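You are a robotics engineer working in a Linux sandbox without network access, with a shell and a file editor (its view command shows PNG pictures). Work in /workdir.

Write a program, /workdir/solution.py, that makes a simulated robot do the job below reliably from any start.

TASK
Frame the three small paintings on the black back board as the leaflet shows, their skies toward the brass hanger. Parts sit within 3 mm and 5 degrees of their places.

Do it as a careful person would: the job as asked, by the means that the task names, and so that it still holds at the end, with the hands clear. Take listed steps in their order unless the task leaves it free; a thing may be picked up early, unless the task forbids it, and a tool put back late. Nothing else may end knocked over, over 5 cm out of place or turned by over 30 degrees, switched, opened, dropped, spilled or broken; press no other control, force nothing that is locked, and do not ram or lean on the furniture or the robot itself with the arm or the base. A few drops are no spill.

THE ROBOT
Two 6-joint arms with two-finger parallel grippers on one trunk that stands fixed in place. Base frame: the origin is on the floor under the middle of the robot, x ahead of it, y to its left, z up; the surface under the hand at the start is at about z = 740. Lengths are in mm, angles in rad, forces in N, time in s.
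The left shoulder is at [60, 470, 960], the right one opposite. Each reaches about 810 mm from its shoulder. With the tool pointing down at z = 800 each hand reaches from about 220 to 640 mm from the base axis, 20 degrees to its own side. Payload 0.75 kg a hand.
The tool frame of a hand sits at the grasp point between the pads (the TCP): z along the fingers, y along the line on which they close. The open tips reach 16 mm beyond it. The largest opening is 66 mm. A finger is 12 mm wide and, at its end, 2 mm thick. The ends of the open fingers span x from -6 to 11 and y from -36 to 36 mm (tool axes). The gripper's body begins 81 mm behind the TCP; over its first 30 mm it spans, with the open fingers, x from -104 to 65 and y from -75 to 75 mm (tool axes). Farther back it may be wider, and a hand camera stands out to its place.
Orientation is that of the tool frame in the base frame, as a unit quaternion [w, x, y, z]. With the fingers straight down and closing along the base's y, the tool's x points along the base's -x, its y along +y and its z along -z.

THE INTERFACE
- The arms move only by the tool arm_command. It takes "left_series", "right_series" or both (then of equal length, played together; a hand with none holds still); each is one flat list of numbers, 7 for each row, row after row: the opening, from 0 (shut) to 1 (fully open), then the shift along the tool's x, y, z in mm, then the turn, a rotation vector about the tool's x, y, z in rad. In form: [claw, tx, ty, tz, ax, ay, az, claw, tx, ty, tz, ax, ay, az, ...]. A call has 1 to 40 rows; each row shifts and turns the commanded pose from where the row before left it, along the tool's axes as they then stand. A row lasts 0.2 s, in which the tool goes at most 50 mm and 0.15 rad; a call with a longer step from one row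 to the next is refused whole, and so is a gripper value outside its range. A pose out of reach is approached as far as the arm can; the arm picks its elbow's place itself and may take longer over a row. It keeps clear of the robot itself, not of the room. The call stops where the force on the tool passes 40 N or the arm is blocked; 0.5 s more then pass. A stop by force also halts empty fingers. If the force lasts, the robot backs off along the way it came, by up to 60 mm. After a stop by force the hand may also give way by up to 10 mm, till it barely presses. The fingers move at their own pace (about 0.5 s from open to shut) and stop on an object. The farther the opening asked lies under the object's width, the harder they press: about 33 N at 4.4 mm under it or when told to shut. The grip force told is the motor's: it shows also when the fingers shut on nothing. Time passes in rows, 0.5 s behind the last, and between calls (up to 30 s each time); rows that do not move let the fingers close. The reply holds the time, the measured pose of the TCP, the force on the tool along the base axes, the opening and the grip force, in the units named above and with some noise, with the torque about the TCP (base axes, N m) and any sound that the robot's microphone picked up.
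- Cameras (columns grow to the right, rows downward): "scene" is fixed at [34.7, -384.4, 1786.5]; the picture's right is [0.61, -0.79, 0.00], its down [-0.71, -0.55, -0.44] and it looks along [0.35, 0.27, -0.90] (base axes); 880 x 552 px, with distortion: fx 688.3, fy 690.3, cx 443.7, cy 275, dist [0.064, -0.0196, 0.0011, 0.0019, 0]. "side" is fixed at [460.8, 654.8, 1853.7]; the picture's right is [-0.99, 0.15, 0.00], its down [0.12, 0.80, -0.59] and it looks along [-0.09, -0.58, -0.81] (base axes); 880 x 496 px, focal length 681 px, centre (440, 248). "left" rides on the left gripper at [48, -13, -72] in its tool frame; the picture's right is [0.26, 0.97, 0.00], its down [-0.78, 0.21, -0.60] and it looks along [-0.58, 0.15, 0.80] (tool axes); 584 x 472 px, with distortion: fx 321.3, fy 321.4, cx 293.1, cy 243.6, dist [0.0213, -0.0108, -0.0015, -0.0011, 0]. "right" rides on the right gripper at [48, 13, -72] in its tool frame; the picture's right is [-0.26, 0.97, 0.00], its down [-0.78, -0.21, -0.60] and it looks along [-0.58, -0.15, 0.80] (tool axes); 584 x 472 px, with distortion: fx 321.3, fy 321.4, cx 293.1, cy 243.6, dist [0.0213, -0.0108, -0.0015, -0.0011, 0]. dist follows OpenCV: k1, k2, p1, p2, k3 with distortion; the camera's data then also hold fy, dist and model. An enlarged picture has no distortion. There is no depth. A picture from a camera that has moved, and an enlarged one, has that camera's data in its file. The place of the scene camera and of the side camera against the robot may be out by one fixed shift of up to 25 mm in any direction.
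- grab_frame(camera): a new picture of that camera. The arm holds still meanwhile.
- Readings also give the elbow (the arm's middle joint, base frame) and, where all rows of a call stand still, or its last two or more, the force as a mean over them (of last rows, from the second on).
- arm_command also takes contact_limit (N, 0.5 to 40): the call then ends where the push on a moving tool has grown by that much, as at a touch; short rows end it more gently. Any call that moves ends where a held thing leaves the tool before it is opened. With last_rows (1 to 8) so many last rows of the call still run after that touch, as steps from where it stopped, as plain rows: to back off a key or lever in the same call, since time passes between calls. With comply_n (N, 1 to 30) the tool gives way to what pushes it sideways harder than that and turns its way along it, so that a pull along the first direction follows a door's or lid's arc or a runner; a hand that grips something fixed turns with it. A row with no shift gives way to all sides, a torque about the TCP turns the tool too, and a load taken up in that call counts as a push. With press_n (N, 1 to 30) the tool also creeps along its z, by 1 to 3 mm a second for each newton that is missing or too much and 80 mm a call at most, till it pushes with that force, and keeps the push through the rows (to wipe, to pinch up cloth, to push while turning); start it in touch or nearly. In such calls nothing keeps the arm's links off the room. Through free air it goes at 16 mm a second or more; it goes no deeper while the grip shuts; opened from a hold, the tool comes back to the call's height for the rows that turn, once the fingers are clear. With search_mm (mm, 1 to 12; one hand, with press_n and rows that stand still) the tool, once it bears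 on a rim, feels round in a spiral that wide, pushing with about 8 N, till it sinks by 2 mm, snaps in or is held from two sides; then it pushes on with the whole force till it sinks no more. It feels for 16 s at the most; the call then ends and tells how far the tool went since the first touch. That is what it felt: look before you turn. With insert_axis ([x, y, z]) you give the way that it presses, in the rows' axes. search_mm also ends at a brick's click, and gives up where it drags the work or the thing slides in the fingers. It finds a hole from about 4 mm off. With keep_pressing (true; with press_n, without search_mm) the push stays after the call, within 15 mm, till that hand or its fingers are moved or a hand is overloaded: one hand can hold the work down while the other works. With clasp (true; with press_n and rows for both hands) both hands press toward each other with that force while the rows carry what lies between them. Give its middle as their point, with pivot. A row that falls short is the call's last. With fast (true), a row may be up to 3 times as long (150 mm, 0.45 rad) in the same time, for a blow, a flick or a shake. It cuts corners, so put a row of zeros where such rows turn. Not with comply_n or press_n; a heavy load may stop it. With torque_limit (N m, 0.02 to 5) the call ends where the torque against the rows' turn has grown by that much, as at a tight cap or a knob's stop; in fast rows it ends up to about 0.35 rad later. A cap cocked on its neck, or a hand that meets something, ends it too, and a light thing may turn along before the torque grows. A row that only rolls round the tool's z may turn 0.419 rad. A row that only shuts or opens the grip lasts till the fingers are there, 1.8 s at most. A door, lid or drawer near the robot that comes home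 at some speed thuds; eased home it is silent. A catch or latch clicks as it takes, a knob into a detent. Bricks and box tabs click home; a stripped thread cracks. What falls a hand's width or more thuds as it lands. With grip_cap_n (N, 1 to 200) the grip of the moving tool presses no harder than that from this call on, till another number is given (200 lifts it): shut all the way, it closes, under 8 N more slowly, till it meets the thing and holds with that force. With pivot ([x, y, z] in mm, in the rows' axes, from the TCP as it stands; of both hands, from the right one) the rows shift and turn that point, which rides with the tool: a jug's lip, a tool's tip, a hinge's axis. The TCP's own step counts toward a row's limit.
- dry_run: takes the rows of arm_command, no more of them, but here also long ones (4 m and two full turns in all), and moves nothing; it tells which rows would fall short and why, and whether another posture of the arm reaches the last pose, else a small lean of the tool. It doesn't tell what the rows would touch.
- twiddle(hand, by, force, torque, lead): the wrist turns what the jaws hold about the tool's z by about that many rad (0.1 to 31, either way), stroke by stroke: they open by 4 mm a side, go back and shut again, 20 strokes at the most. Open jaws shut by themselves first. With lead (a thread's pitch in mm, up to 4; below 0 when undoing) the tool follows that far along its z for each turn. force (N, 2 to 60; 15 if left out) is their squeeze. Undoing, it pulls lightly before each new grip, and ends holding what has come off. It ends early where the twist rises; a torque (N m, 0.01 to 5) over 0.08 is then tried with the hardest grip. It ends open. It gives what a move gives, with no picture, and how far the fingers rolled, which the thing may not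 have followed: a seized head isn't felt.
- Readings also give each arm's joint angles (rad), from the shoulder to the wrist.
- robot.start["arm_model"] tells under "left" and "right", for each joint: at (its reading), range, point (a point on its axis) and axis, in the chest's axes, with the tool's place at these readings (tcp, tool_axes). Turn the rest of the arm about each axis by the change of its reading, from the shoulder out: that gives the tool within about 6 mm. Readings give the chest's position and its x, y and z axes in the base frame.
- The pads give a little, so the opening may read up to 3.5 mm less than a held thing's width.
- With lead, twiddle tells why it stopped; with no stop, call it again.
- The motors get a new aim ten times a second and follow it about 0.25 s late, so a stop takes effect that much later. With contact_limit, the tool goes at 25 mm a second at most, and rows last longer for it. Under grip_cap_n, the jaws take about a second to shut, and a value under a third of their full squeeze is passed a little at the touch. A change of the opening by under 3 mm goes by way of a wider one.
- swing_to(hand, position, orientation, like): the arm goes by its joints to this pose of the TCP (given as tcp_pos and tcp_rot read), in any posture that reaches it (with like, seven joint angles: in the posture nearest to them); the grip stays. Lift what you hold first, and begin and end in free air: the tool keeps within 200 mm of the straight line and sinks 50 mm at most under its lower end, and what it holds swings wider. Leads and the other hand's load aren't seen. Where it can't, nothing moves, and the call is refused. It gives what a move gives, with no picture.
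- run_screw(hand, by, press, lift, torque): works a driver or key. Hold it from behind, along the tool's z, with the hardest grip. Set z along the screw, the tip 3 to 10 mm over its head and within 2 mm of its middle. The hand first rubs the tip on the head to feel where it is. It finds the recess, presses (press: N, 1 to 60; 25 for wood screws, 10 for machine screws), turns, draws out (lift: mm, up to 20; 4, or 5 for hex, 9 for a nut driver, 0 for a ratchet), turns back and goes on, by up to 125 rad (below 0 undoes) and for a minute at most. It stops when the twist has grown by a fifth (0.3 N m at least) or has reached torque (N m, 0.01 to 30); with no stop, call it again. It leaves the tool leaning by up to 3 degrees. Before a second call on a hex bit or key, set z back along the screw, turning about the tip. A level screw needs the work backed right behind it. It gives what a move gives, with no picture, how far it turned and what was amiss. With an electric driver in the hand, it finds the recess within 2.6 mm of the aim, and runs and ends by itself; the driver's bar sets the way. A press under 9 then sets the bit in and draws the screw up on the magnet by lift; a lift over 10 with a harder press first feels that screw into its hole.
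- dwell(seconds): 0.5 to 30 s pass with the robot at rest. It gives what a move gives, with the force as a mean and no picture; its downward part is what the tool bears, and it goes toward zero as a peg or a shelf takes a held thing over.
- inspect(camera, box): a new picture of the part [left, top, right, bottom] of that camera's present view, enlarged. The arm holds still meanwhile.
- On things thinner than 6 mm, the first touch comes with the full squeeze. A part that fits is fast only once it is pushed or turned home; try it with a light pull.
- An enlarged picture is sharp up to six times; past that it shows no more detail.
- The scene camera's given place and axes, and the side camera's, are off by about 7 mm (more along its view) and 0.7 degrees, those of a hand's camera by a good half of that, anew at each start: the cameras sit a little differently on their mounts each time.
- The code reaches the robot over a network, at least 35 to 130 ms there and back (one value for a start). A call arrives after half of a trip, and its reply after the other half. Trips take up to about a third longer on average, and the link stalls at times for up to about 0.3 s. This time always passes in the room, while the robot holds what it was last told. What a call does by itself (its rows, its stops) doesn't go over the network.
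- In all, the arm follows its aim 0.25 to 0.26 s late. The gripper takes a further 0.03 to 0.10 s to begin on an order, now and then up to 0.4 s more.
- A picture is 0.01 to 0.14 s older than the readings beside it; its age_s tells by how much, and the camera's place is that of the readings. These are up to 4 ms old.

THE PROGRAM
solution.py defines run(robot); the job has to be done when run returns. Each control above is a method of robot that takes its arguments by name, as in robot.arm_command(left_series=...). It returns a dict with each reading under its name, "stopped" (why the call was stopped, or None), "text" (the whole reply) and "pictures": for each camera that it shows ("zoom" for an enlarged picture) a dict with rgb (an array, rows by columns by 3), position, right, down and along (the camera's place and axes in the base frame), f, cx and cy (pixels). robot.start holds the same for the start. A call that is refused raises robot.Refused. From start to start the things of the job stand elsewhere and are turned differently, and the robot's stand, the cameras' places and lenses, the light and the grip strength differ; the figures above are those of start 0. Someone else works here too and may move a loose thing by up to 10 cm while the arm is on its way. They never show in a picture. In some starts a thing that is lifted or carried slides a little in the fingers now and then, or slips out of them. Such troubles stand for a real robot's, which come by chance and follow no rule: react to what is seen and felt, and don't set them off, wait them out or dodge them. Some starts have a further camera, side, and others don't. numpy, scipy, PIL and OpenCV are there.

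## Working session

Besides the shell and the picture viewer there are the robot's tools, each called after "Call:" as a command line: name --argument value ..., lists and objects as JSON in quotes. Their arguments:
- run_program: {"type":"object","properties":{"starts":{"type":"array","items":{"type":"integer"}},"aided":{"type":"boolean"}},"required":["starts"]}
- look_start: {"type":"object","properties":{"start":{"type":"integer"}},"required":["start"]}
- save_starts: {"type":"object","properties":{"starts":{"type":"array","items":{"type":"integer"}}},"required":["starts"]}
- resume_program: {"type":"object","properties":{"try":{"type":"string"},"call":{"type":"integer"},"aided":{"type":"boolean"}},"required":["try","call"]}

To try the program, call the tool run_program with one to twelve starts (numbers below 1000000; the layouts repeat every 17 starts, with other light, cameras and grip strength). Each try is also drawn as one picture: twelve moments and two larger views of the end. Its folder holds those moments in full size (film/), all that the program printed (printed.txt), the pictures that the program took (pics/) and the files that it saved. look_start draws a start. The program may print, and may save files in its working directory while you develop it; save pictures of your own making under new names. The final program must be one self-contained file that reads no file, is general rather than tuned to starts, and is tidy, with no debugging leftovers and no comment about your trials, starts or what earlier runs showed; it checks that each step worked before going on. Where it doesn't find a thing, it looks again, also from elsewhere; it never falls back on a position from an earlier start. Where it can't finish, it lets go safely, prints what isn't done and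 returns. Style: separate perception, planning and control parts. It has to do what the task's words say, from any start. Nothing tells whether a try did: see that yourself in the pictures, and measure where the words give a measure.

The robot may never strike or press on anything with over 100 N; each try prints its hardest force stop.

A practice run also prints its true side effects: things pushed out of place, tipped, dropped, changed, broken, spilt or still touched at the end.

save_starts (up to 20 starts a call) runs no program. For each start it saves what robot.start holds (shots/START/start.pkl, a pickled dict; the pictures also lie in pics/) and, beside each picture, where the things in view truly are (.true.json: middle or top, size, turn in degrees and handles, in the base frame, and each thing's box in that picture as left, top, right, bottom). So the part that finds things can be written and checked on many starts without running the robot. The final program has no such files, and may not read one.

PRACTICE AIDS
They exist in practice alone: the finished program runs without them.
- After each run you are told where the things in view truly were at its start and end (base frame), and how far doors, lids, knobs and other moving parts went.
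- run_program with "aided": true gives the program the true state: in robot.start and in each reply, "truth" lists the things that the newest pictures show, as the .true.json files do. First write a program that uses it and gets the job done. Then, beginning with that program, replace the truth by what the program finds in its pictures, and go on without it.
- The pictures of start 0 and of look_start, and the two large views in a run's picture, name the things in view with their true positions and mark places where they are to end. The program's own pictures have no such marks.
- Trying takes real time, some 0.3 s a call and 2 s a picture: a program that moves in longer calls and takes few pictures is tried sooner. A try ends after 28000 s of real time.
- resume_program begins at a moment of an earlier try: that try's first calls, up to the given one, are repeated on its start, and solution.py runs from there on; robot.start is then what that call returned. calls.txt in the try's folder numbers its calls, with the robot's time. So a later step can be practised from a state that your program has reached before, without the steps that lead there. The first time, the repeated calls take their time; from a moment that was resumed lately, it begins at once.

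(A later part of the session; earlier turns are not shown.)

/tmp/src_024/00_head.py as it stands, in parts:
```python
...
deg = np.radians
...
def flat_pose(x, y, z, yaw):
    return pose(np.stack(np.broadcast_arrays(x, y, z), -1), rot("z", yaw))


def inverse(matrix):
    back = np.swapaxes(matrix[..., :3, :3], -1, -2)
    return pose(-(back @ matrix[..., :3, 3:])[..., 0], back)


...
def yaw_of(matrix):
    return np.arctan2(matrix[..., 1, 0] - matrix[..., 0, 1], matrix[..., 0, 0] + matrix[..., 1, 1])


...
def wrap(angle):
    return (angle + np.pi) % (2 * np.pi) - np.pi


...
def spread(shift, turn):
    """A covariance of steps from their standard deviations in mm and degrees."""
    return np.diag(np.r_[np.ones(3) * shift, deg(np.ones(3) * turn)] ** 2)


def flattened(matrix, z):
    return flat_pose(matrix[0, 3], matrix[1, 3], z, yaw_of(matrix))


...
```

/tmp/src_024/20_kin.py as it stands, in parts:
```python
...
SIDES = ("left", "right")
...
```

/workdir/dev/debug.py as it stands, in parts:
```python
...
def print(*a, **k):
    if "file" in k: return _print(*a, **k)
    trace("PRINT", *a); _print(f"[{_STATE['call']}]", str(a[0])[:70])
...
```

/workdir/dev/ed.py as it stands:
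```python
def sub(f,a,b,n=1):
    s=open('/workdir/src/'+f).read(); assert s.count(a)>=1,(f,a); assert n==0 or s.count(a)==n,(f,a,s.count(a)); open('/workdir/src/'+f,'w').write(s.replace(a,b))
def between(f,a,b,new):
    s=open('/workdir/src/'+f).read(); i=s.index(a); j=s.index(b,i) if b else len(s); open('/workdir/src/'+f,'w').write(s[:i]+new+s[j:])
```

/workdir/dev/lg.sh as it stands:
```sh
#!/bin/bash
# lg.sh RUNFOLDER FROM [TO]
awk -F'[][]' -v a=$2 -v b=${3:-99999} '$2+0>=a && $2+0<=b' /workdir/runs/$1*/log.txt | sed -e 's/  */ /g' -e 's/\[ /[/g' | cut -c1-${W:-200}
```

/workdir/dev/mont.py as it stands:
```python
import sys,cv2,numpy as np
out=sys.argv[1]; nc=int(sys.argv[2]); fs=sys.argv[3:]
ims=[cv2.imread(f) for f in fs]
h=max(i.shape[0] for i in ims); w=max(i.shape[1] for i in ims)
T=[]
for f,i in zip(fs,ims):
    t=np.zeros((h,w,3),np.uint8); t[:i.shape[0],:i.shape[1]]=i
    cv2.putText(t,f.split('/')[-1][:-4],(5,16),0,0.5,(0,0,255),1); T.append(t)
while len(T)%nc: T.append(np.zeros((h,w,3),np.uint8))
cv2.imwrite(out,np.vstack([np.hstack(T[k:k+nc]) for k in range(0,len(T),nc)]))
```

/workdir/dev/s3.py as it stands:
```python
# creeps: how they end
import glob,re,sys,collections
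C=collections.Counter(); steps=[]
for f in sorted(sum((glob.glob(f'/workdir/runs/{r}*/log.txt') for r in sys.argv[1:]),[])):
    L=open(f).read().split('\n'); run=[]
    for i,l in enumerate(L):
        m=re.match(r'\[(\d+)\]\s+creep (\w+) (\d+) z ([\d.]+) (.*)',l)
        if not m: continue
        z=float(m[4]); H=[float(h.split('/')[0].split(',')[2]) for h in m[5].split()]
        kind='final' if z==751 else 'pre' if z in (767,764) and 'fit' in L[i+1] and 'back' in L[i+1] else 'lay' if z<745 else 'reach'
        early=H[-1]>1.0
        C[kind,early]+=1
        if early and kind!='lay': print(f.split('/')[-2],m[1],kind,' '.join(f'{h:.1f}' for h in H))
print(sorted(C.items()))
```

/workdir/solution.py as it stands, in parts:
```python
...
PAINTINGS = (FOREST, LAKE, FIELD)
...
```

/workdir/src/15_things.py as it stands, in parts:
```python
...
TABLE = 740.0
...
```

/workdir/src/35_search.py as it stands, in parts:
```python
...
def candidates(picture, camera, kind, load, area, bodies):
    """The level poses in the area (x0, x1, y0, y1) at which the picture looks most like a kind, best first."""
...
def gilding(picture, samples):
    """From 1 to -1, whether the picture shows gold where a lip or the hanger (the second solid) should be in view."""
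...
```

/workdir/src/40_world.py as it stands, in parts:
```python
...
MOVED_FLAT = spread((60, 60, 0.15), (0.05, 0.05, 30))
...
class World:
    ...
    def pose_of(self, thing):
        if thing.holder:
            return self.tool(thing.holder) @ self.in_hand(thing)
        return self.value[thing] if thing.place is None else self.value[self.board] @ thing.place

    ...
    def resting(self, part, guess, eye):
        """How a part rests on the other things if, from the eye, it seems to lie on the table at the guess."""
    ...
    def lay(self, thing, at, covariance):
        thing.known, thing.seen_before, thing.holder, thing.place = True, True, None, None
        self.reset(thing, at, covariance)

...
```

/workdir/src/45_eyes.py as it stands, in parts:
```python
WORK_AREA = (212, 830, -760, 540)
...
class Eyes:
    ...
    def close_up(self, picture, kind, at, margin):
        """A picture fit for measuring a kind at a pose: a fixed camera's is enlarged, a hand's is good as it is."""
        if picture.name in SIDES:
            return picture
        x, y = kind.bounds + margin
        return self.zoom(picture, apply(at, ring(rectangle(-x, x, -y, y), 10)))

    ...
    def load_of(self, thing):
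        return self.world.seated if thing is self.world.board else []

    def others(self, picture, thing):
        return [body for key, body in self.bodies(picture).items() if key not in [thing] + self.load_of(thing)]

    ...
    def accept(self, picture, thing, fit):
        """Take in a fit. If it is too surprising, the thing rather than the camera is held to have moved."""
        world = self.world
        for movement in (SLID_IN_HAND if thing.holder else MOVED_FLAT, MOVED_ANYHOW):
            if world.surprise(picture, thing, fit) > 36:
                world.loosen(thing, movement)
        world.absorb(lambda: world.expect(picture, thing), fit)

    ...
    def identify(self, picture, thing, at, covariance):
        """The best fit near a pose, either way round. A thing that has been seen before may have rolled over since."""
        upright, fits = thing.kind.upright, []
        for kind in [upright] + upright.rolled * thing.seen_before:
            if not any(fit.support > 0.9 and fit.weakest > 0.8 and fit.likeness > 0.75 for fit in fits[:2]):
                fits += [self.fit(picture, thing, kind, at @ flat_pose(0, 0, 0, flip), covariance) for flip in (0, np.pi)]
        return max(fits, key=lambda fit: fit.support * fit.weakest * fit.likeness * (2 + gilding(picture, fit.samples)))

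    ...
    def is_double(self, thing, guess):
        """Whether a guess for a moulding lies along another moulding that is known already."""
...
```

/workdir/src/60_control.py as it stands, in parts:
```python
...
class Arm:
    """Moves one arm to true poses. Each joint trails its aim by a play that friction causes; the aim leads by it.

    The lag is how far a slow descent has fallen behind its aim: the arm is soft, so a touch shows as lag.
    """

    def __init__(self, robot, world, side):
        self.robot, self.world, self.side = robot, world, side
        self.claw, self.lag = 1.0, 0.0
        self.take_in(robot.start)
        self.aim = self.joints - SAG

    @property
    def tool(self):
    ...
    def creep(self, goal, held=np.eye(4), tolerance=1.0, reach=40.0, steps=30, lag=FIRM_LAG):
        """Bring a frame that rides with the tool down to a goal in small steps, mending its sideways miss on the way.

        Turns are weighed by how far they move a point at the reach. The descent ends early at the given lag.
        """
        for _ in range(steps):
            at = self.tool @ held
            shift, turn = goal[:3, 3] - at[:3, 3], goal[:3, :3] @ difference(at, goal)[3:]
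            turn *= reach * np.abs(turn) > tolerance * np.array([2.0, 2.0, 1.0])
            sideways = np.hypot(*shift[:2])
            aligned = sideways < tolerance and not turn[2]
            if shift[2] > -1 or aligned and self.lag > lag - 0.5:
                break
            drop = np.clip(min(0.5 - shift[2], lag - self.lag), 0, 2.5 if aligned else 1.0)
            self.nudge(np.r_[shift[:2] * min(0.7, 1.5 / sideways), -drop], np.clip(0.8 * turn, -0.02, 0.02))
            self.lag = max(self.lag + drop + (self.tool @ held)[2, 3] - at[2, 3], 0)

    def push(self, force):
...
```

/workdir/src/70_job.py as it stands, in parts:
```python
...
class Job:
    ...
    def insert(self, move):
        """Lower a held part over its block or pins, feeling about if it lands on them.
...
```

```bash
cd /workdir && python3 - <<'EOF'
import sys; sys.path.insert(0,'dev')
from ed import sub, between
between('45_eyes.py','    def identify(self','    def is_double(self','''    def identify(self, picture, thing, at, tilts):
        """The best fit near a pose, either way round, or None if it does not convince.

        The tilts, in degrees, tell how far the pose may be off. A thing seen before may have rolled over since.
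        """
        upright, covariance, fits = thing.kind.upright, spread((5, 5, 8), (*tilts, 2.5)), []
        for kind in [upright] + upright.rolled * thing.seen_before:
            if not any(fit.support > 0.9 and fit.weakest > 0.8 and fit.likeness > 0.75 for fit in fits[:2]):
                fits += [self.fit(picture, thing, kind, at @ flat_pose(0, 0, 0, flip), covariance)
                         for flip in (0, np.pi)]
        fit = max(fits, key=lambda fit: merit(picture, fit))
        support, weakest = (0.65, 0.6) if fit.kind is upright else (0.8, 0.7)
        shown = fit.count > (12 if fit.in_view > 0.7 else 120)
        agrees = fit.support > support and fit.weakest > weakest and fit.likeness > 0.55
        return fit if shown and agrees and not self.is_double(thing, self.world.camera(picture) @ fit.at) else None

    def find(self, picture, thing, area=WORK_AREA):
        """Search a picture for a thing, which may lie on the table or rest on others. Returns whether it is found."""
        world, camera, upright = self.world, self.world.camera(picture), thing.kind.upright
        load = [(part.kind, part.place) for part in self.load_of(thing)]
        guesses = [guess for guess in candidates(picture, camera, upright, load, area, self.others(picture, thing))
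                   if not self.is_double(thing, guess)]
        for guess in guesses[:6]:
            rest = guess if thing is world.board else world.resting(thing, guess, camera[:3, 3])
            close = self.close_up(picture, upright, inverse(camera) @ rest, 25)
            flat = self.identify(close, thing, inverse(camera) @ guess, (2, 2) if close.name in SIDES else (0.8, 0.8))
            perched = rest[2, 3] > TABLE + 1 and self.identify(close, thing, inverse(camera) @ rest, (12, 3))
            fit = max(filter(None, (flat, perched)), key=lambda fit: merit(close, fit), default=None)
            if fit:
                thing.kind, found = fit.kind, camera @ fit.at
                if fit is perched:
                    world.lay(thing, found, spread((30, 30, 6), (12, 4, 10)))
                elif not thing.known or abs(wrap(yaw_of(found) - yaw_of(world.pose_of(thing)))) > deg(20):
                    world.lay(thing, flattened(found, TABLE), MOVED_FLAT)
                self.accept(close, thing, fit)
                return True
        return False

''')
s=open('src/35_search.py').read().rstrip('\n')
open('src/35_search.py','w').write(s+'''


def merit(picture, fit):
    """A figure by which fits of different kinds or poses to the same spot can be compared."""
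    return fit.support * fit.weakest * fit.likeness * (2 + gilding(picture, fit.samples))
''')
print('edited')
EOF
cd dev && timeout 570 python3 t9.py $(cat /tmp/R) > /tmp/t9_new.txt 2>&1; diff /tmp/t9_old.txt /tmp/t9_new.txt | cut -c1-170
```

```text
edited
35a36,37
> 030_start56 582 scene short moulding was False now True 0 [ 534. -333.  740.] tilt 0 truth (np.float64(14.678698022934729), [740.0, 761.0])
> 030_start56 589 side short moulding was False now True 0 [ 520. -335.  740.] tilt 0 truth (np.float64(6.931118688388216), [740.0, 761.0])
```

```bash
cd /workdir && W=150 dev/lg.sh 030_start61 0 30 | grep -v "mv \|surprise" | head -70; W=170 dev/lg.sh 028_start44 344 365 | grep -v "mv "
```

```text
[0] mount left True [-0.97 -1.64 -0.15 0.01 -0.01 -0.17] joints [0. 0. 0. 0. 0. 0.]
[0] mount right True [-1.07 -1.17 8.52 0.02 -0.03 0.08] joints [0. 0. 0. 0. 0. 0.]
[5] fit scene back sup 1.00 wk 1.00 n 293 lk 0.96 v 1.00 d [-2.22 2.14 5.98 0.12 0.69 -2.18]
[5] fit scene back sup 0.96 wk 0.96 n 281 lk 0.89 v 1.00 d [2.22 -2.12 6.03 -0.15 -0.69 -2.18]
[6] fit scene fores sup 1.00 wk 1.00 n 197 lk 0.75 v 1.00 d [-0.2 -1.32 -2.71 0.34 -0.34 2.65]
[6] fit scene fores sup 0.88 wk 0.82 n 172 lk -0.03 v 1.00 d [0.23 1.48 -3.99 -0.45 0.72 2.5 ]
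[7] fit scene lake sup 1.00 wk 1.00 n 184 lk 0.83 v 1.00 d [-1.02 0.1 -4.49 -0.63 -0.2 -2.16]
[7] fit scene lake sup 1.00 wk 1.00 n 184 lk 0.39 v 1.00 d [1.31 -0.05 -3.11 0.59 0.28 -2.07]
[8] fit scene field sup 0.96 wk 0.93 n 139 lk 0.84 v 1.00 d [1.84 0.75 1.32 0.21 -0.4 -1.87]
[8] fit scene field sup 0.82 wk 0.67 n 119 lk 0.19 v 1.00 d [0.1 -0.78 7.19 -0.01 1.04 -1.96]
[9] fit scene long sup 0.98 wk 0.98 n 241 lk 0.54 v 1.00 d [-0.44 2.05 3.45 -1.2 -0.23 -0.88]
[9] fit scene long sup 0.62 wk 0.10 n 185 lk 0.13 v 1.00 d [0.16 -0.58 27.92 -0.33 -0.07 -0.87]
[10] fit scene long sup 0.78 wk 0.13 n 182 lk 0.43 v 1.00 d [-6.3 18.88 -16.35 -4.05 -0.04 0.72]
[10] fit scene long sup 0.99 wk 0.99 n 239 lk 0.94 v 1.00 d [-6.12 -9.62 3.12 -0.23 -0.22 0.82]
[11] fit scene long sup 0.98 wk 0.98 n 240 lk 0.54 v 1.00 d [-1.12 1.7 2.89 -1.23 -0.22 -0.88]
[11] fit scene long sup 0.62 wk 0.07 n 184 lk 0.12 v 1.00 d [0.24 -0.21 27.77 -0.3 -0.06 -0.87]
[12] fit scene long sup 0.37 wk 0.07 n 76 lk 0.54 v 0.93 d [1.56 -0.53 7.41 0.11 -0.44 1.51]
[12] fit scene long sup 0.42 wk 0.10 n 90 lk 0.29 v 0.97 d [2.98 2.7 -3.37 0.03 0.1 1.49]
[13] fit scene long sup 0.36 wk 0.10 n 77 lk 0.52 v 1.00 d [-0.49 0.55 2.79 0.06 -0.27 -0.98]
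[13] fit scene long sup 0.35 wk 0.07 n 75 lk -0.09 v 1.00 d [0.12 -15.23 -0.68 0.13 -0. -0.97]
[14] fit scene long sup 0.54 wk 0.05 n 98 lk 0.56 v 1.00 d [-6.12 2.71 3.65 -0.3 0.11 0.86]
[14] fit scene long sup 0.51 wk 0.06 n 93 lk 0.34 v 1.00 d [-0.02 1.18 -10.68 -1.6 0.02 0.86]
[15] fit scene long sup 0.35 wk 0.06 n 79 lk 0.53 v 1.00 d [0.79 0.43 -1.25 -0.05 0.07 -0.97]
[15] fit scene long sup 0.37 wk 0.15 n 82 lk -0.11 v 1.00 d [1.98 -15.39 2.81 -0.04 0.49 -1.01]
[16] fit scene long sup 0.54 wk 0.06 n 98 lk 0.55 v 1.00 d [-0.04 2.63 5.43 -0.39 0.01 0.9 ]
[16] fit scene long sup 0.50 wk 0.06 n 92 lk 0.34 v 1.00 d [-0.02 1.77 -10.48 -1.57 -0.04 0.83]
[17] fit scene short sup 0.99 wk 0.99 n 177 lk 0.88 v 1.00 d [4.81 1.98 1.19 0.02 -0.16 -1.56]
[17] fit scene short sup 0.69 wk 0.04 n 116 lk 0.38 v 1.00 d [3.1 3. -17.68 -2.55 0.05 -1.67]
[18] fit scene short sup 0.92 wk 0.57 n 188 lk 0.50 v 1.00 d [-2.47 3.75 -5.27 -1.33 -0.11 -3.38]
[18] fit scene short sup 0.56 wk 0.10 n 140 lk 0.08 v 1.00 d [1.03 -1.99 22.97 -0.41 -0.24 -3.38]
[19] fit scene short sup 0.92 wk 0.56 n 190 lk 0.48 v 1.00 d [9.88 3.76 -5.57 -1.32 0.11 -3.34]
[19] fit scene short sup 0.60 wk 0.15 n 139 lk 0.09 v 1.00 d [1.77 -2.64 24.84 -0.45 0.04 -3.35]
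[20] fit scene short sup 0.99 wk 0.99 n 175 lk 0.87 v 1.00 d [0.66 2.92 0.77 0.03 0.02 1.49]
[20] fit scene short sup 0.69 wk 0.04 n 115 lk 0.45 v 1.00 d [-0.34 3.64 -19.14 -2.92 -0.05 1.44]
[21] fit scene long sup 0.98 wk 0.98 n 240 lk 0.54 v 1.00 d [-1.11 1.7 2.59 -1.23 -0.21 -0.88]
[21] fit scene long sup 0.62 wk 0.07 n 184 lk 0.12 v 1.00 d [-0.11 -0.21 27.45 -0.32 -0.08 -0.87]
[22] fit scene long sup 0.37 wk 0.08 n 75 lk 0.54 v 0.93 d [2.77 -0.5 6.9 0.07 -0.26 1.5 ]
[22] fit scene long sup 0.42 wk 0.10 n 90 lk 0.30 v 0.97 d [3.66 2.69 -3.42 -0. 0.18 1.5 ]
[23] fit scene long sup 0.36 wk 0.09 n 77 lk 0.52 v 1.00 d [-1.57 0.57 2.99 0.1 -0.36 -0.98]
[23] fit scene long sup 0.35 wk 0.08 n 75 lk -0.08 v 1.00 d [4.96 -15.25 -7.83 0.16 -0.01 -0.98]
[24] fit scene long sup 0.36 wk 0.09 n 80 lk 0.53 v 1.00 d [-0.24 0.52 2.89 0.04 -0.15 -0.97]
[24] fit scene long sup 0.38 wk 0.22 n 84 lk -0.11 v 1.00 d [2.03 -15.4 2.51 -0.08 0.51 -1.01]
[25] fit scene long sup 0.39 wk 0.15 n 80 lk 0.52 v 1.00 d [0.66 -0.46 1.2 -0. -0.06 -0.97]
[25] fit scene long sup 0.44 wk 0.17 n 94 lk 0.22 v 1.00 d [1.71 2.21 6.78 -0.03 0.18 -0.98]
[26] fit scene long sup 0.39 wk 0.15 n 82 lk 0.52 v 1.00 d [-1.26 0.26 3.52 0.09 0.06 -0.97]
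[26] fit scene long sup 0.43 wk 0.13 n 94 lk 0.19 v 1.00 d [0.15 1.59 3.94 -0.02 -0.09 -0.96]
[28] fit side long sup 0.78 wk 0.04 n 178 lk 0.48 v 1.00 d [-2.9 13.71 -6.8 -4.38 0.12 0.51]
[28] fit side long sup 0.99 wk 0.99 n 231 lk 0.96 v 1.00 d [-3.33 -2.75 14.2 -0.11 0.01 0.44]
[344] fit scene short sup 1.00 wk 1.00 n 171 lk 0.81 v 1.00 d [0.01 -0.01 0. -0.06 -0.1 0.02]
[344] surprise 0 sd [0.74 0.49 0.14 0.05 0.05 0.08] err [-4.2 -0.6 0. -0. -0. 0. ]
[345] fit scene field sup 0.85 wk 0.70 n 131 lk 0.86 v 1.00 d [2.41 -0.33 -14.02 1.14 0.63 -0.16]
[345] fit scene field sup 0.67 wk 0.66 n 103 lk 0.21 v 1.00 d [-2.32 0.4 -13.77 -0.99 -0.72 -0.17]
[345] surprise 18 sd [0.4 0.46 0.15 0.05 0.05 0.13] err [0.3 -0.5 -0. 0. 0. -0.2]
[345] MOVE field painting right lean -10 off 1 cost 3.4 place
[348] fit right field sup 0.83 wk 0.79 n 39 lk 0.85 v 0.76 d [0.18 2.29 0.13 0.19 0.03 0.26]
[348] surprise 10 sd [0.39 0.45 0.15 0.05 0.05 0.12] err [-0. -0.3 -0. 0. 0. -0.1]
[350] fit right field sup 0.84 wk 0.64 n 76 lk 0.80 v 0.91 d [-0.85 2.32 2.06 0.04 0.73 -0.08]
[350] surprise 29 sd [0.38 0.45 0.15 0.05 0.05 0.11] err [-0.3 -0.1 0.1 0. 0. -0.1]
[359] creep True 8 z 762.0 -1.6,-1.2,19.6/-6 -0.7,0.1,16.3/-8 -0.3,0.9,15.8/-8 0.1,0.6,14.1/-9 -0.2,0.3,11.4/-9 0.2,-0.6,10.0/-10 -0.2,-1.3,6.1/-8 -0.5,-1.9,2.1/-9 0.3,-0
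[361] fit right field* sup 0.80 wk 0.72 n 122 lk 0.72 v 0.93 d [0.75 -0.19 1.02 3.97 1.55 -0.63]
[361] surprise 31 sd [0.21 0.17 0.26 0.37 0.13 0.12] err [-1. 1.2 1. 3. 1.5 -0.7]
[365] fit right back sup 1.00 wk 1.00 n 116 lk 0.89 v 0.13 d [-0.33 -0.06 -0.29 -0.05 -0.3 -0.11]
[365] surprise 3 sd [0.47 0.42 0.14 0.04 0.04 0.07] err [-1.7 -1.7 -0.1 -0. -0. -0.9]
[365] fit right field* sup 0.92 wk 0.89 n 139 lk 0.81 v 0.93 d [-0.46 0.55 0.72 1.07 -0.17 0.2 ]
[365] surprise 10 sd [0.16 0.12 0.19 0.25 0.09 0.08] err [-1.8 1.2 0.6 1.1 -0.1 -0.9]
```

```bash
cd /workdir && python3 - <<'EOF'
import glob,cv2
fs=[x for x in sorted(glob.glob('runs/030_start61/pics/*.png'),key=lambda x:int(x.split('/')[-1].split('_')[0])) if '/000_' not in x]
print(fs[:8])
EOF
python3 dev/mont.py /tmp/m.png 2 runs/030_start61/fit_009.jpg runs/030_start61/fit_010.jpg runs/028_start44/fit_345.jpg runs/028_start44/fit_350.jpg
```

```text
['runs/030_start61/pics/006_scene.png', 'runs/030_start61/pics/007_zoom.png', 'runs/030_start61/pics/008_zoom.png', 'runs/030_start61/pics/009_zoom.png', 'runs/030_start61/pics/010_zoom.png', 'runs/030_start61/pics/011_zoom.png', 'runs/030_start61/pics/012_zoom.png', 'runs/030_start61/pics/013_zoom.png']
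```

View /tmp/m.png

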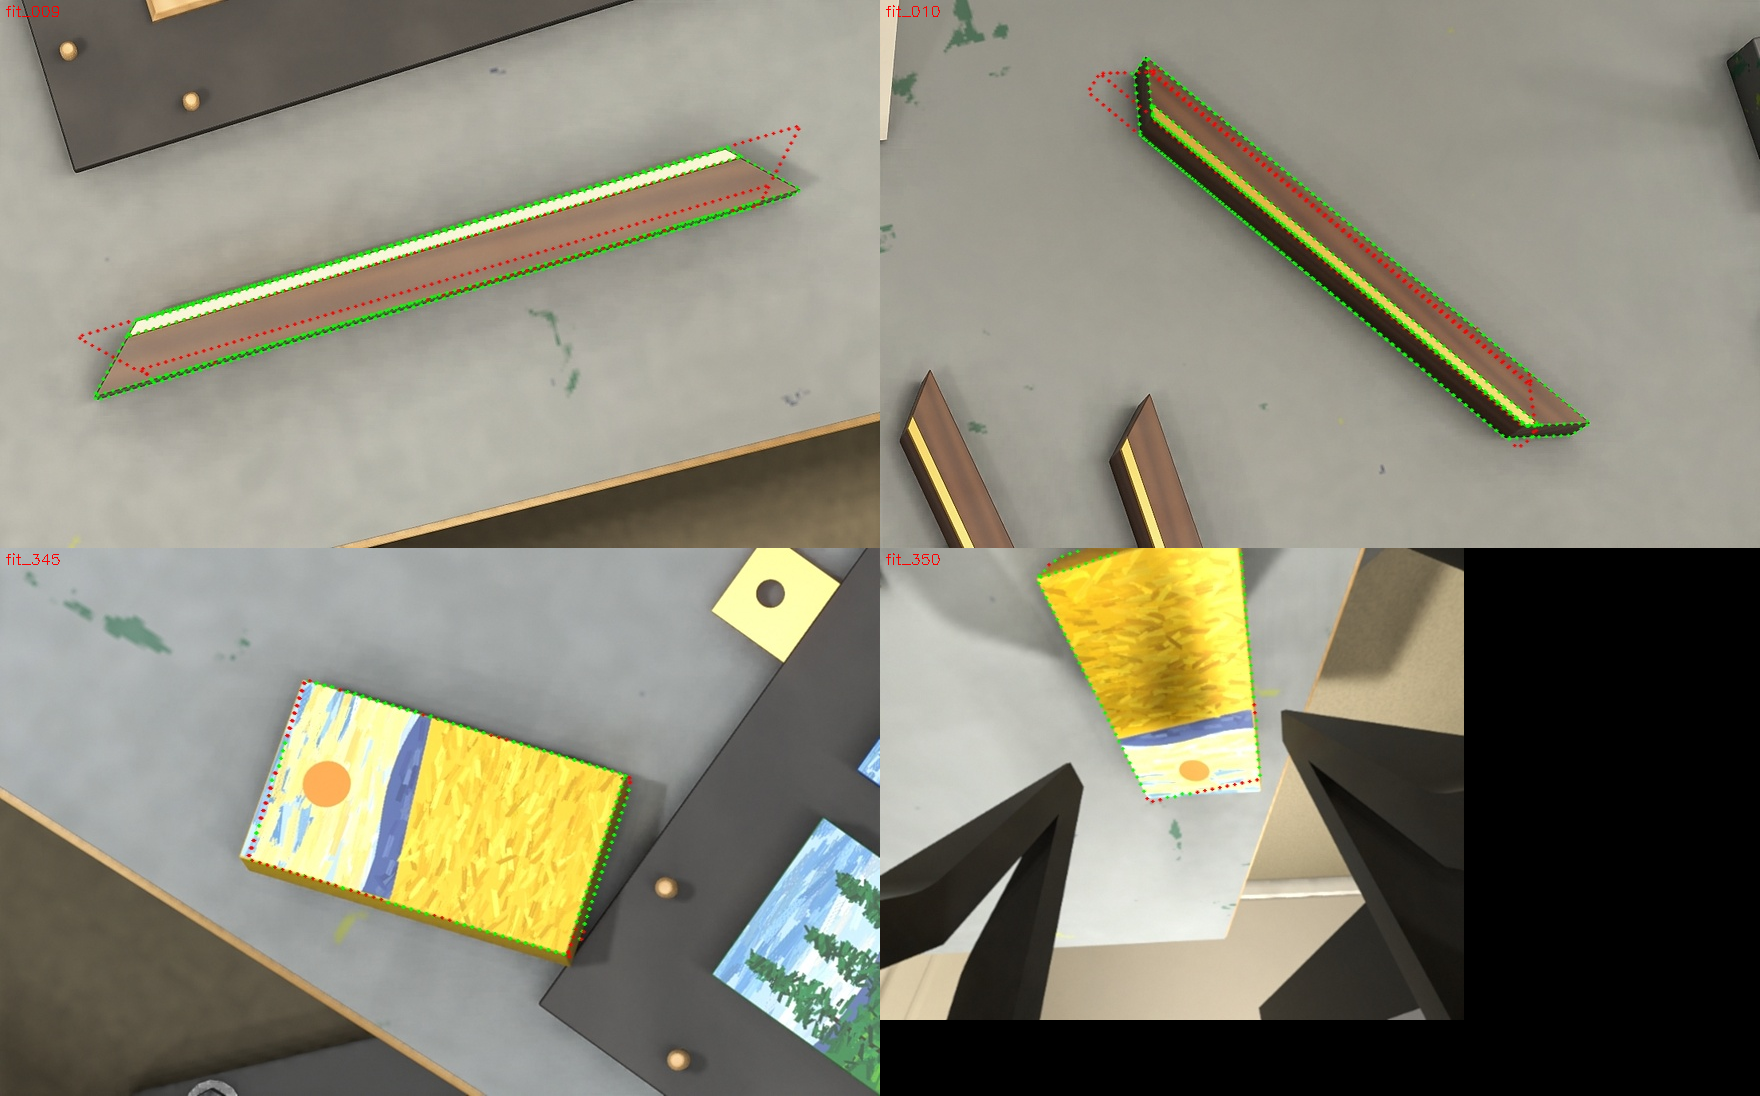

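```bash
cd /workdir && python3 - <<'EOF'
import sys; sys.path.insert(0,'dev')
from ed import sub, between
sub('45_eyes.py','''        agrees = fit.support > support and fit.weakest > weakest and fit.likeness > 0.55
''','''        alike = fit.likeness > (0.4 if fit.weakest > 0.9 and upright not in PAINTINGS else 0.55)
        agrees = fit.support > support and fit.weakest > weakest and alike
''')
sub('60_control.py','''            self.lag = max(self.lag + drop + (self.tool @ held)[2, 3] - at[2, 3], 0)
''','''            sunk = at[2, 3] - (self.tool @ held)[2, 3]
            self.lag = max(self.lag + drop - sunk - max(sunk - 0.5, 0), 0)
''')
sub('60_control.py','''    The lag is how far a slow descent has fallen behind its aim: the arm is soft, so a touch shows as lag.
''','''    The lag is how far a slow descent has fallen behind its aim: the arm is soft, so a touch shows as lag.
    What friction adds to the lag is forgiven once the tool sinks freely.
''')
print('edited')
EOF
python3 dev/build.py debug && python3 -m py_compile solution.py
```

```text
edited
2176 lines
```

Call:
run_program --starts '[62,64,65,68,69,71,72,73,74,75,76,77]' --aided true

```text
start 62: the program ran to its end; ended at 910 s after 559 calls; force stops 0; side effects: none; picture: runs/031_start62/film.png
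truly, at the start (base frame, mm): back board middle [503.0, -124.0, 750.0], turned 15.0 degrees; forest painting middle [416.0, 248.0, 749.0], turned 99.0 degrees; lake painting middle [460.0, 140.0, 749.0], turned 171.0 degrees; field painting middle [569.0, 90.0, 749.0], turned 120.0 degrees; long frame moulding middle [309.0, -44.0, 751.0], turned -96.0 degrees; long frame moulding middle [458.0, -573.0, 751.0], turned -33.0 degrees; short frame moulding middle [454.0, -314.0, 751.0], turned 175.0 degrees; short frame moulding middle [466.0, -444.0, 751.0], turned -14.0 degrees
truly, at the end (base frame, mm): back board middle [480.0, -155.0, 750.0], turned -12.0 degrees; forest painting middle [409.0, -154.0, 760.0], turned -12.0 degrees; lake painting middle [477.0, -168.0, 760.0], turned -12.0 degrees; field painting middle [546.0, -182.0, 760.0], turned -12.0 degrees; long frame moulding middle [492.0, -96.0, 762.0], turned 168.0 degrees; long frame moulding middle [463.0, -239.0, 762.0], turned -12.0 degrees; short frame moulding middle [358.0, -143.0, 762.0], turned -101.0 degrees; short frame moulding middle [597.0, -192.0, 762.0], turned 78.0 degrees; grooved ledge middle [385.0, -815.0, 748.0], turned -88.0 degrees; square collar middle [475.0, -750.0, 753.0], turned -97.0 degrees
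[559] The triptych is framed.

start 64: the program ran to its end; ended at 728 s after 483 calls; force stops 0; side effects: none; picture: runs/031_start64/film.png
truly, at the start (base frame, mm): back board middle [521.0, -23.0, 750.0], turned -178.0 degrees; forest painting middle [588.0, 179.0, 749.0], turned -2.0 degrees; lake painting middle [421.0, 163.0, 749.0], turned -95.0 degrees; field painting middle [486.0, 288.0, 749.0], turned -168.0 degrees; long frame moulding middle [316.0, -96.0, 751.0], turned 104.0 degrees; long frame moulding middle [439.0, -289.0, 751.0], turned -2.0 degrees; short frame moulding middle [483.0, -199.0, 751.0], turned -177.0 degrees; short frame moulding middle [430.0, -347.0, 751.0], turned 1.0 degrees
truly, at the end (base frame, mm): back board middle [392.0, 94.0, 750.0], turned 107.0 degrees; forest painting middle [426.0, 31.0, 760.0], turned 107.0 degrees; lake painting middle [404.0, 97.0, 760.0], turned 108.0 degrees; field painting middle [383.0, 164.0, 760.0], turned 107.0 degrees; long frame moulding middle [474.0, 120.0, 762.0], turned 107.0 degrees; long frame moulding middle [335.0, 76.0, 762.0], turned -73.0 degrees; short frame moulding middle [441.0, -19.0, 762.0], turned 17.0 degrees; short frame moulding middle [368.0, 214.0, 762.0], turned -163.0 degrees; grooved ledge middle [385.0, -715.0, 748.0], turned -88.0 degrees; square collar middle [475.0, -650.0, 753.0], turned -97.0 degrees; square collar middle [475.0, -715.0, 753.0], turned -83.0 degrees
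[483] The triptych is framed.

start 65: the program ran to its end; ended at 969 s after 615 calls; force stops 0; side effects: none; picture: runs/031_start65/film.png
truly, at the start (base frame, mm): back board middle [578.0, -18.0, 750.0], turned -8.0 degrees; forest painting middle [676.0, 188.0, 749.0], turned -24.0 degrees; lake painting middle [549.0, 214.0, 749.0], turned 99.0 degrees; field painting middle [716.0, 349.0, 749.0], turned 22.0 degrees; long frame moulding middle [365.0, -70.0, 751.0], turned -99.0 degrees; long frame moulding middle [480.0, -419.0, 751.0], turned -176.0 degrees; short frame moulding middle [591.0, -231.0, 751.0], turned 30.0 degrees; short frame moulding middle [473.0, -353.0, 751.0], turned 179.0 degrees
truly, at the end (base frame, mm): back board middle [522.0, -193.0, 750.0], turned -12.0 degrees; forest painting middle [451.0, -192.0, 760.0], turned -12.0 degrees; lake painting middle [520.0, -206.0, 760.0], turned -12.0 degrees; field painting middle [588.0, -220.0, 760.0], turned -12.0 degrees; long frame moulding middle [505.0, -277.0, 762.0], turned -12.0 degrees; long frame moulding middle [535.0, -134.0, 762.0], turned 168.0 degrees; short frame moulding middle [400.0, -181.0, 762.0], turned -102.0 degrees; short frame moulding middle [639.0, -230.0, 762.0], turned 78.0 degrees; grooved ledge middle [435.0, -715.0, 748.0], turned -88.0 degrees
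[615] The triptych is framed.

start 68: the program ran to its end; ended at 799 s after 517 calls; force stops 0; side effects: none; picture: runs/031_start68/film.png
truly, at the start (base frame, mm): back board middle [433.0, -134.0, 750.0], turned -70.0 degrees; forest painting middle [433.0, 148.0, 749.0], turned -90.0 degrees; lake painting middle [300.0, 201.0, 749.0], turned 118.0 degrees; field painting middle [579.0, 124.0, 749.0], turned -167.0 degrees; long frame moulding middle [258.0, -86.0, 751.0], turned -94.0 degrees; long frame moulding middle [384.0, -575.0, 751.0], turned 48.0 degrees; short frame moulding middle [495.0, -344.0, 751.0], turned 3.0 degrees; short frame moulding middle [459.0, -398.0, 751.0], turned 4.0 degrees
truly, at the end (base frame, mm): back board middle [421.0, -50.0, 750.0], turned -102.0 degrees; forest painting middle [422.0, 21.0, 760.0], turned -102.0 degrees; lake painting middle [408.0, -48.0, 760.0], turned -102.0 degrees; field painting middle [393.0, -116.0, 760.0], turned -102.0 degrees; long frame moulding middle [480.0, -63.0, 762.0], turned 78.0 degrees; long frame moulding middle [337.0, -32.0, 762.0], turned -102.0 degrees; short frame moulding middle [383.0, -167.0, 762.0], turned -12.0 degrees; short frame moulding middle [433.0, 72.0, 762.0], turned 168.0 degrees; grooved ledge middle [335.0, -815.0, 748.0], turned -88.0 degrees; square collar middle [425.0, -750.0, 753.0], turned -97.0 degrees; square collar middle [425.0, -815.0, 753.0], turned -83.0 degrees; easel post middle [525.0, -775.0, 851.0], turned -90.0 degrees
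[73] Setback: the left arm was stopped: stopped in row 9 (left hand): the h
[517] The triptych is framed.

start 69: the program ran to its end; ended at 980 s after 599 calls; force stops 0; side effects: none; picture: runs/031_start69/film.png
truly, at the start (base frame, mm): back board middle [498.0, -74.0, 750.0], turned -5.0 degrees; forest painting middle [579.0, 124.0, 749.0], turned -86.0 degrees; lake painting middle [332.0, 124.0, 749.0], turned 72.0 degrees; field painting middle [575.0, 284.0, 749.0], turned 54.0 degrees; long frame moulding middle [298.0, -64.0, 751.0], turned -99.0 degrees; long frame moulding middle [585.0, -449.0, 751.0], turned 2.0 degrees; short frame moulding middle [442.0, -237.0, 751.0], turned 17.0 degrees; short frame moulding middle [368.0, -341.0, 751.0], turned -10.0 degrees
truly, at the end (base frame, mm): back board middle [461.0, -188.0, 750.0], turned -28.0 degrees; forest painting middle [394.0, -166.0, 760.0], turned -28.0 degrees; lake painting middle [454.0, -199.0, 760.0], turned -28.0 degrees; field painting middle [516.0, -233.0, 760.0], turned -28.0 degrees; long frame moulding middle [420.0, -264.0, 762.0], turned -28.0 degrees; long frame moulding middle [489.0, -135.0, 762.0], turned 151.0 degrees; short frame moulding middle [562.0, -257.0, 762.0], turned 62.0 degrees; short frame moulding middle [348.0, -141.0, 762.0], turned -118.0 degrees; grooved ledge middle [385.0, -765.0, 748.0], turned -88.0 degrees; square collar middle [475.0, -700.0, 753.0], turned -97.0 degrees; square collar middle [475.0, -765.0, 753.0], turned -83.0 degrees
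[599] The triptych is framed.

start 71: the program ran to its end; ended at 643 s after 464 calls; force stops 0; side effects: none; picture: runs/031_start71/film.png
truly, at the start (base frame, mm): back board middle [517.0, -7.0, 750.0], turned -172.0 degrees; forest painting middle [602.0, 234.0, 749.0], turned 163.0 degrees; lake painting middle [428.0, 234.0, 749.0], turned -52.0 degrees; field painting middle [435.0, 366.0, 749.0], turned -73.0 degrees; long frame moulding middle [289.0, -24.0, 751.0], turned -87.0 degrees; long frame moulding middle [610.0, -404.0, 751.0], turned 118.0 degrees; short frame moulding middle [518.0, -205.0, 751.0], turned -7.0 degrees; short frame moulding middle [405.0, -301.0, 751.0], turned 160.0 degrees
truly, at the end (base frame, mm): back board middle [483.0, 2.0, 750.0], turned -125.0 degrees; forest painting middle [512.0, 67.0, 760.0], turned -125.0 degrees; lake painting middle [472.0, 10.0, 760.0], turned -125.0 degrees; field painting middle [432.0, -48.0, 760.0], turned -125.0 degrees; long frame moulding middle [412.0, 51.0, 762.0], turned -125.0 degrees; long frame moulding middle [532.0, -32.0, 762.0], turned 55.0 degrees; short frame moulding middle [402.0, -91.0, 762.0], turned -35.0 degrees; short frame moulding middle [542.0, 110.0, 762.0], turned 145.0 degrees; grooved ledge middle [385.0, -715.0, 748.0], turned -88.0 degrees; square collar middle [475.0, -650.0, 753.0], turned -97.0 degrees; square collar middle [475.0, -715.0, 753.0], turned -83.0 degrees; easel post middle [575.0, -675.0, 851.0], turned -90.0 degrees
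[464] The triptych is framed.

start 72: the program ran to its end; ended at 870 s after 591 calls; force stops 0; side effects: none; picture: runs/031_start72/film.png
truly, at the start (base frame, mm): back board middle [531.0, -84.0, 750.0], turned -112.0 degrees; forest painting middle [343.0, 289.0, 749.0], turned 29.0 degrees; lake painting middle [332.0, 185.0, 749.0], turned 91.0 degrees; field painting middle [567.0, 163.0, 749.0], turned 125.0 degrees; long frame moulding middle [349.0, -162.0, 751.0], turned -95.0 degrees; long frame moulding middle [495.0, -470.0, 751.0], turned 139.0 degrees; short frame moulding middle [563.0, -278.0, 751.0], turned 176.0 degrees; short frame moulding middle [505.0, -334.0, 751.0], turned 2.0 degrees
truly, at the end (base frame, mm): back board middle [513.0, -48.0, 750.0], turned -107.0 degrees; forest painting middle [520.0, 23.0, 760.0], turned -106.0 degrees; lake painting middle [501.0, -44.0, 760.0], turned -107.0 degrees; field painting middle [481.0, -111.0, 760.0], turned -106.0 degrees; long frame moulding middle [570.0, -65.0, 762.0], turned 73.0 degrees; long frame moulding middle [431.0, -23.0, 762.0], turned -106.0 degrees; short frame moulding middle [466.0, -161.0, 762.0], turned -17.0 degrees; short frame moulding middle [535.0, 73.0, 762.0], turned 164.0 degrees; grooved ledge middle [385.0, -765.0, 748.0], turned -88.0 degrees; square collar middle [475.0, -700.0, 753.0], turned -97.0 degrees; square collar middle [475.0, -765.0, 753.0], turned -83.0 degrees
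[591] The triptych is framed.

start 73: the program ran to its end; ended at 1023 s after 603 calls; force stops 0; side effects: none; picture: runs/031_start73/film.png
truly, at the start (base frame, mm): back board middle [539.0, -155.0, 750.0], turned 22.0 degrees; forest painting middle [536.0, 91.0, 749.0], turned -61.0 degrees; lake painting middle [528.0, 217.0, 749.0], turned 77.0 degrees; field painting middle [674.0, 256.0, 749.0], turned 96.0 degrees; long frame moulding middle [517.0, 14.0, 751.0], turned -178.0 degrees; long frame moulding middle [580.0, -532.0, 751.0], turned 23.0 degrees; short frame moulding middle [540.0, -329.0, 751.0], turned 4.0 degrees; short frame moulding middle [427.0, -425.0, 751.0], turned -12.0 degrees
truly, at the end (base frame, mm): back board middle [467.0, -191.0, 750.0], turned 0.0 degrees; forest painting middle [397.0, -204.0, 760.0], turned 0.0 degrees; lake painting middle [467.0, -204.0, 760.0], turned 0.0 degrees; field painting middle [537.0, -204.0, 760.0], turned 0.0 degrees; long frame moulding middle [468.0, -130.0, 762.0], turned 180.0 degrees; long frame moulding middle [467.0, -277.0, 762.0], turned 0.0 degrees; short frame moulding middle [345.0, -204.0, 762.0], turned -90.0 degrees; short frame moulding middle [589.0, -204.0, 762.0], turned 90.0 degrees; grooved ledge middle [435.0, -815.0, 748.0], turned -88.0 degrees
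[400] Setback: the long moulding is not where it was seen.
[603] The triptych is framed.

start 74: the program ran to its end; ended at 734 s after 483 calls; force stops 0; side effects: none; picture: runs/031_start74/film.png
truly, at the start (base frame, mm): back board middle [522.0, -46.0, 750.0], turned -85.0 degrees; forest painting middle [443.0, 223.0, 749.0], turned 83.0 degrees; lake painting middle [375.0, 339.0, 749.0], turned 138.0 degrees; field painting middle [522.0, 360.0, 749.0], turned 58.0 degrees; long frame moulding middle [316.0, 30.0, 751.0], turned -87.0 degrees; long frame moulding middle [380.0, -429.0, 751.0], turned 130.0 degrees; short frame moulding middle [504.0, -232.0, 751.0], turned -5.0 degrees; short frame moulding middle [357.0, -213.0, 751.0], turned 86.0 degrees
truly, at the end (base frame, mm): back board middle [499.0, 14.0, 750.0], turned -106.0 degrees; forest painting middle [505.0, 85.0, 760.0], turned -106.0 degrees; lake painting middle [487.0, 18.0, 760.0], turned -106.0 degrees; field painting middle [468.0, -50.0, 760.0], turned -106.0 degrees; long frame moulding middle [416.0, 37.0, 762.0], turned -105.0 degrees; long frame moulding middle [557.0, -2.0, 762.0], turned 75.0 degrees; short frame moulding middle [454.0, -100.0, 762.0], turned -16.0 degrees; short frame moulding middle [519.0, 135.0, 762.0], turned 164.0 degrees; grooved ledge middle [385.0, -715.0, 748.0], turned -88.0 degrees; square collar middle [475.0, -650.0, 753.0], turned -97.0 degrees
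[483] The triptych is framed.

start 75: the program ran to its end; ended at 1646 s after 1101 calls; force stops 0; side effects: tri left is still touched; picture: runs/031_start75/film.png
truly, at the start (base frame, mm): back board middle [541.0, -25.0, 750.0], turned -97.0 degrees; forest painting middle [532.0, 197.0, 749.0], turned -110.0 degrees; lake painting middle [381.0, 198.0, 749.0], turned -124.0 degrees; field painting middle [687.0, 288.0, 749.0], turned -119.0 degrees; long frame moulding middle [346.0, -64.0, 751.0], turned 69.0 degrees; long frame moulding middle [583.0, -374.0, 751.0], turned -7.0 degrees; short frame moulding middle [542.0, -212.0, 751.0], turned -180.0 degrees; short frame moulding middle [419.0, -292.0, 751.0], turned 18.0 degrees
truly, at the end (base frame, mm): back board middle [443.0, -25.0, 750.0], turned -104.0 degrees; forest painting middle [447.0, 46.0, 760.0], turned -104.0 degrees; lake painting middle [430.0, -22.0, 760.0], turned -104.0 degrees; field painting middle [413.0, -90.0, 760.0], turned -104.0 degrees; long frame moulding middle [501.0, -39.0, 762.0], turned 76.0 degrees; long frame moulding middle [359.0, -5.0, 762.0], turned -104.0 degrees; short frame moulding middle [401.0, -140.0, 770.0], turned -14.0 degrees; short frame moulding middle [371.0, -348.0, 751.0], turned 2.0 degrees; leaflet middle [809.0, 2.0, 873.0], turned -88.0 degrees
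[424] Setback: the long moulding does not go into its place.
[565] Setback: the short moulding is not where it was seen.
[593] Setback: the right arm was stopped: stopped in row 11 (right hand): th
[605] Setback: the short moulding is not where it was seen.
[985] Setback: the right arm was stopped: stopped in row 1 (right hand): the
[1101]                 ^^^^^^^^^^^^^^^^^^^^^^^^^^^^^^
RuntimeError: call cap

start 76: the program ran to its end; ended at 691 s after 481 calls; force stops 0; side effects: none; picture: runs/031_start76/film.png
truly, at the start (base frame, mm): back board middle [528.0, -69.0, 750.0], turned -85.0 degrees; forest painting middle [426.0, 172.0, 749.0], turned -151.0 degrees; lake painting middle [454.0, 291.0, 749.0], turned 89.0 degrees; field painting middle [580.0, 265.0, 749.0], turned 152.0 degrees; long frame moulding middle [319.0, -101.0, 751.0], turned -83.0 degrees; long frame moulding middle [428.0, -437.0, 751.0], turned -176.0 degrees; short frame moulding middle [470.0, -295.0, 751.0], turned 4.0 degrees; short frame moulding middle [536.0, -378.0, 751.0], turned 4.0 degrees
truly, at the end (base frame, mm): back board middle [396.0, -60.0, 750.0], turned -176.0 degrees; forest painting middle [464.0, -43.0, 760.0], turned -176.0 degrees; lake painting middle [395.0, -47.0, 760.0], turned -176.0 degrees; field painting middle [325.0, -51.0, 760.0], turned -176.0 degrees; long frame moulding middle [400.0, -120.0, 762.0], turned 4.0 degrees; long frame moulding middle [390.0, 26.0, 762.0], turned -176.0 degrees; short frame moulding middle [516.0, -39.0, 762.0], turned 94.0 degrees; short frame moulding middle [273.0, -55.0, 762.0], turned -86.0 degrees; grooved ledge middle [385.0, -765.0, 748.0], turned -88.0 degrees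; square collar middle [475.0, -700.0, 753.0], turned -97.0 degrees; square collar middle [475.0, -765.0, 753.0], turned -83.0 degrees
[481] The triptych is framed.

start 77: the program ran to its end; ended at 795 s after 505 calls; force stops 0; side effects: none; picture: runs/031_start77/film.png
truly, at the start (base frame, mm): back board middle [492.0, -102.0, 750.0], turned -97.0 degrees; forest painting middle [402.0, 180.0, 749.0], turned -25.0 degrees; lake painting middle [373.0, 304.0, 749.0], turned -122.0 degrees; field painting middle [550.0, 193.0, 749.0], turned -72.0 degrees; long frame moulding middle [261.0, -55.0, 751.0], turned -87.0 degrees; long frame moulding middle [318.0, -484.0, 751.0], turned 126.0 degrees; short frame moulding middle [508.0, -276.0, 751.0], turned 3.0 degrees; short frame moulding middle [344.0, -191.0, 751.0], turned -87.0 degrees
truly, at the end (base frame, mm): back board middle [375.0, -59.0, 750.0], turned -174.0 degrees; forest painting middle [443.0, -39.0, 760.0], turned -174.0 degrees; lake painting middle [374.0, -46.0, 760.0], turned -174.0 degrees; field painting middle [304.0, -53.0, 760.0], turned -174.0 degrees; long frame moulding middle [366.0, 26.0, 762.0], turned -174.0 degrees; long frame moulding middle [381.0, -119.0, 762.0], turned 6.0 degrees; short frame moulding middle [252.0, -59.0, 762.0], turned -85.0 degrees; short frame moulding middle [495.0, -34.0, 762.0], turned 96.0 degrees; grooved ledge middle [335.0, -765.0, 748.0], turned -88.0 degrees; square collar middle [425.0, -700.0, 753.0], turned -97.0 degrees; square collar middle [425.0, -765.0, 753.0], turned -83.0 degrees; easel post middle [525.0, -725.0, 851.0], turned -90.0 degrees; easel post middle [525.0, -795.0, 851.0], turned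 -90.0 degrees
[505] The triptych is framed.
```

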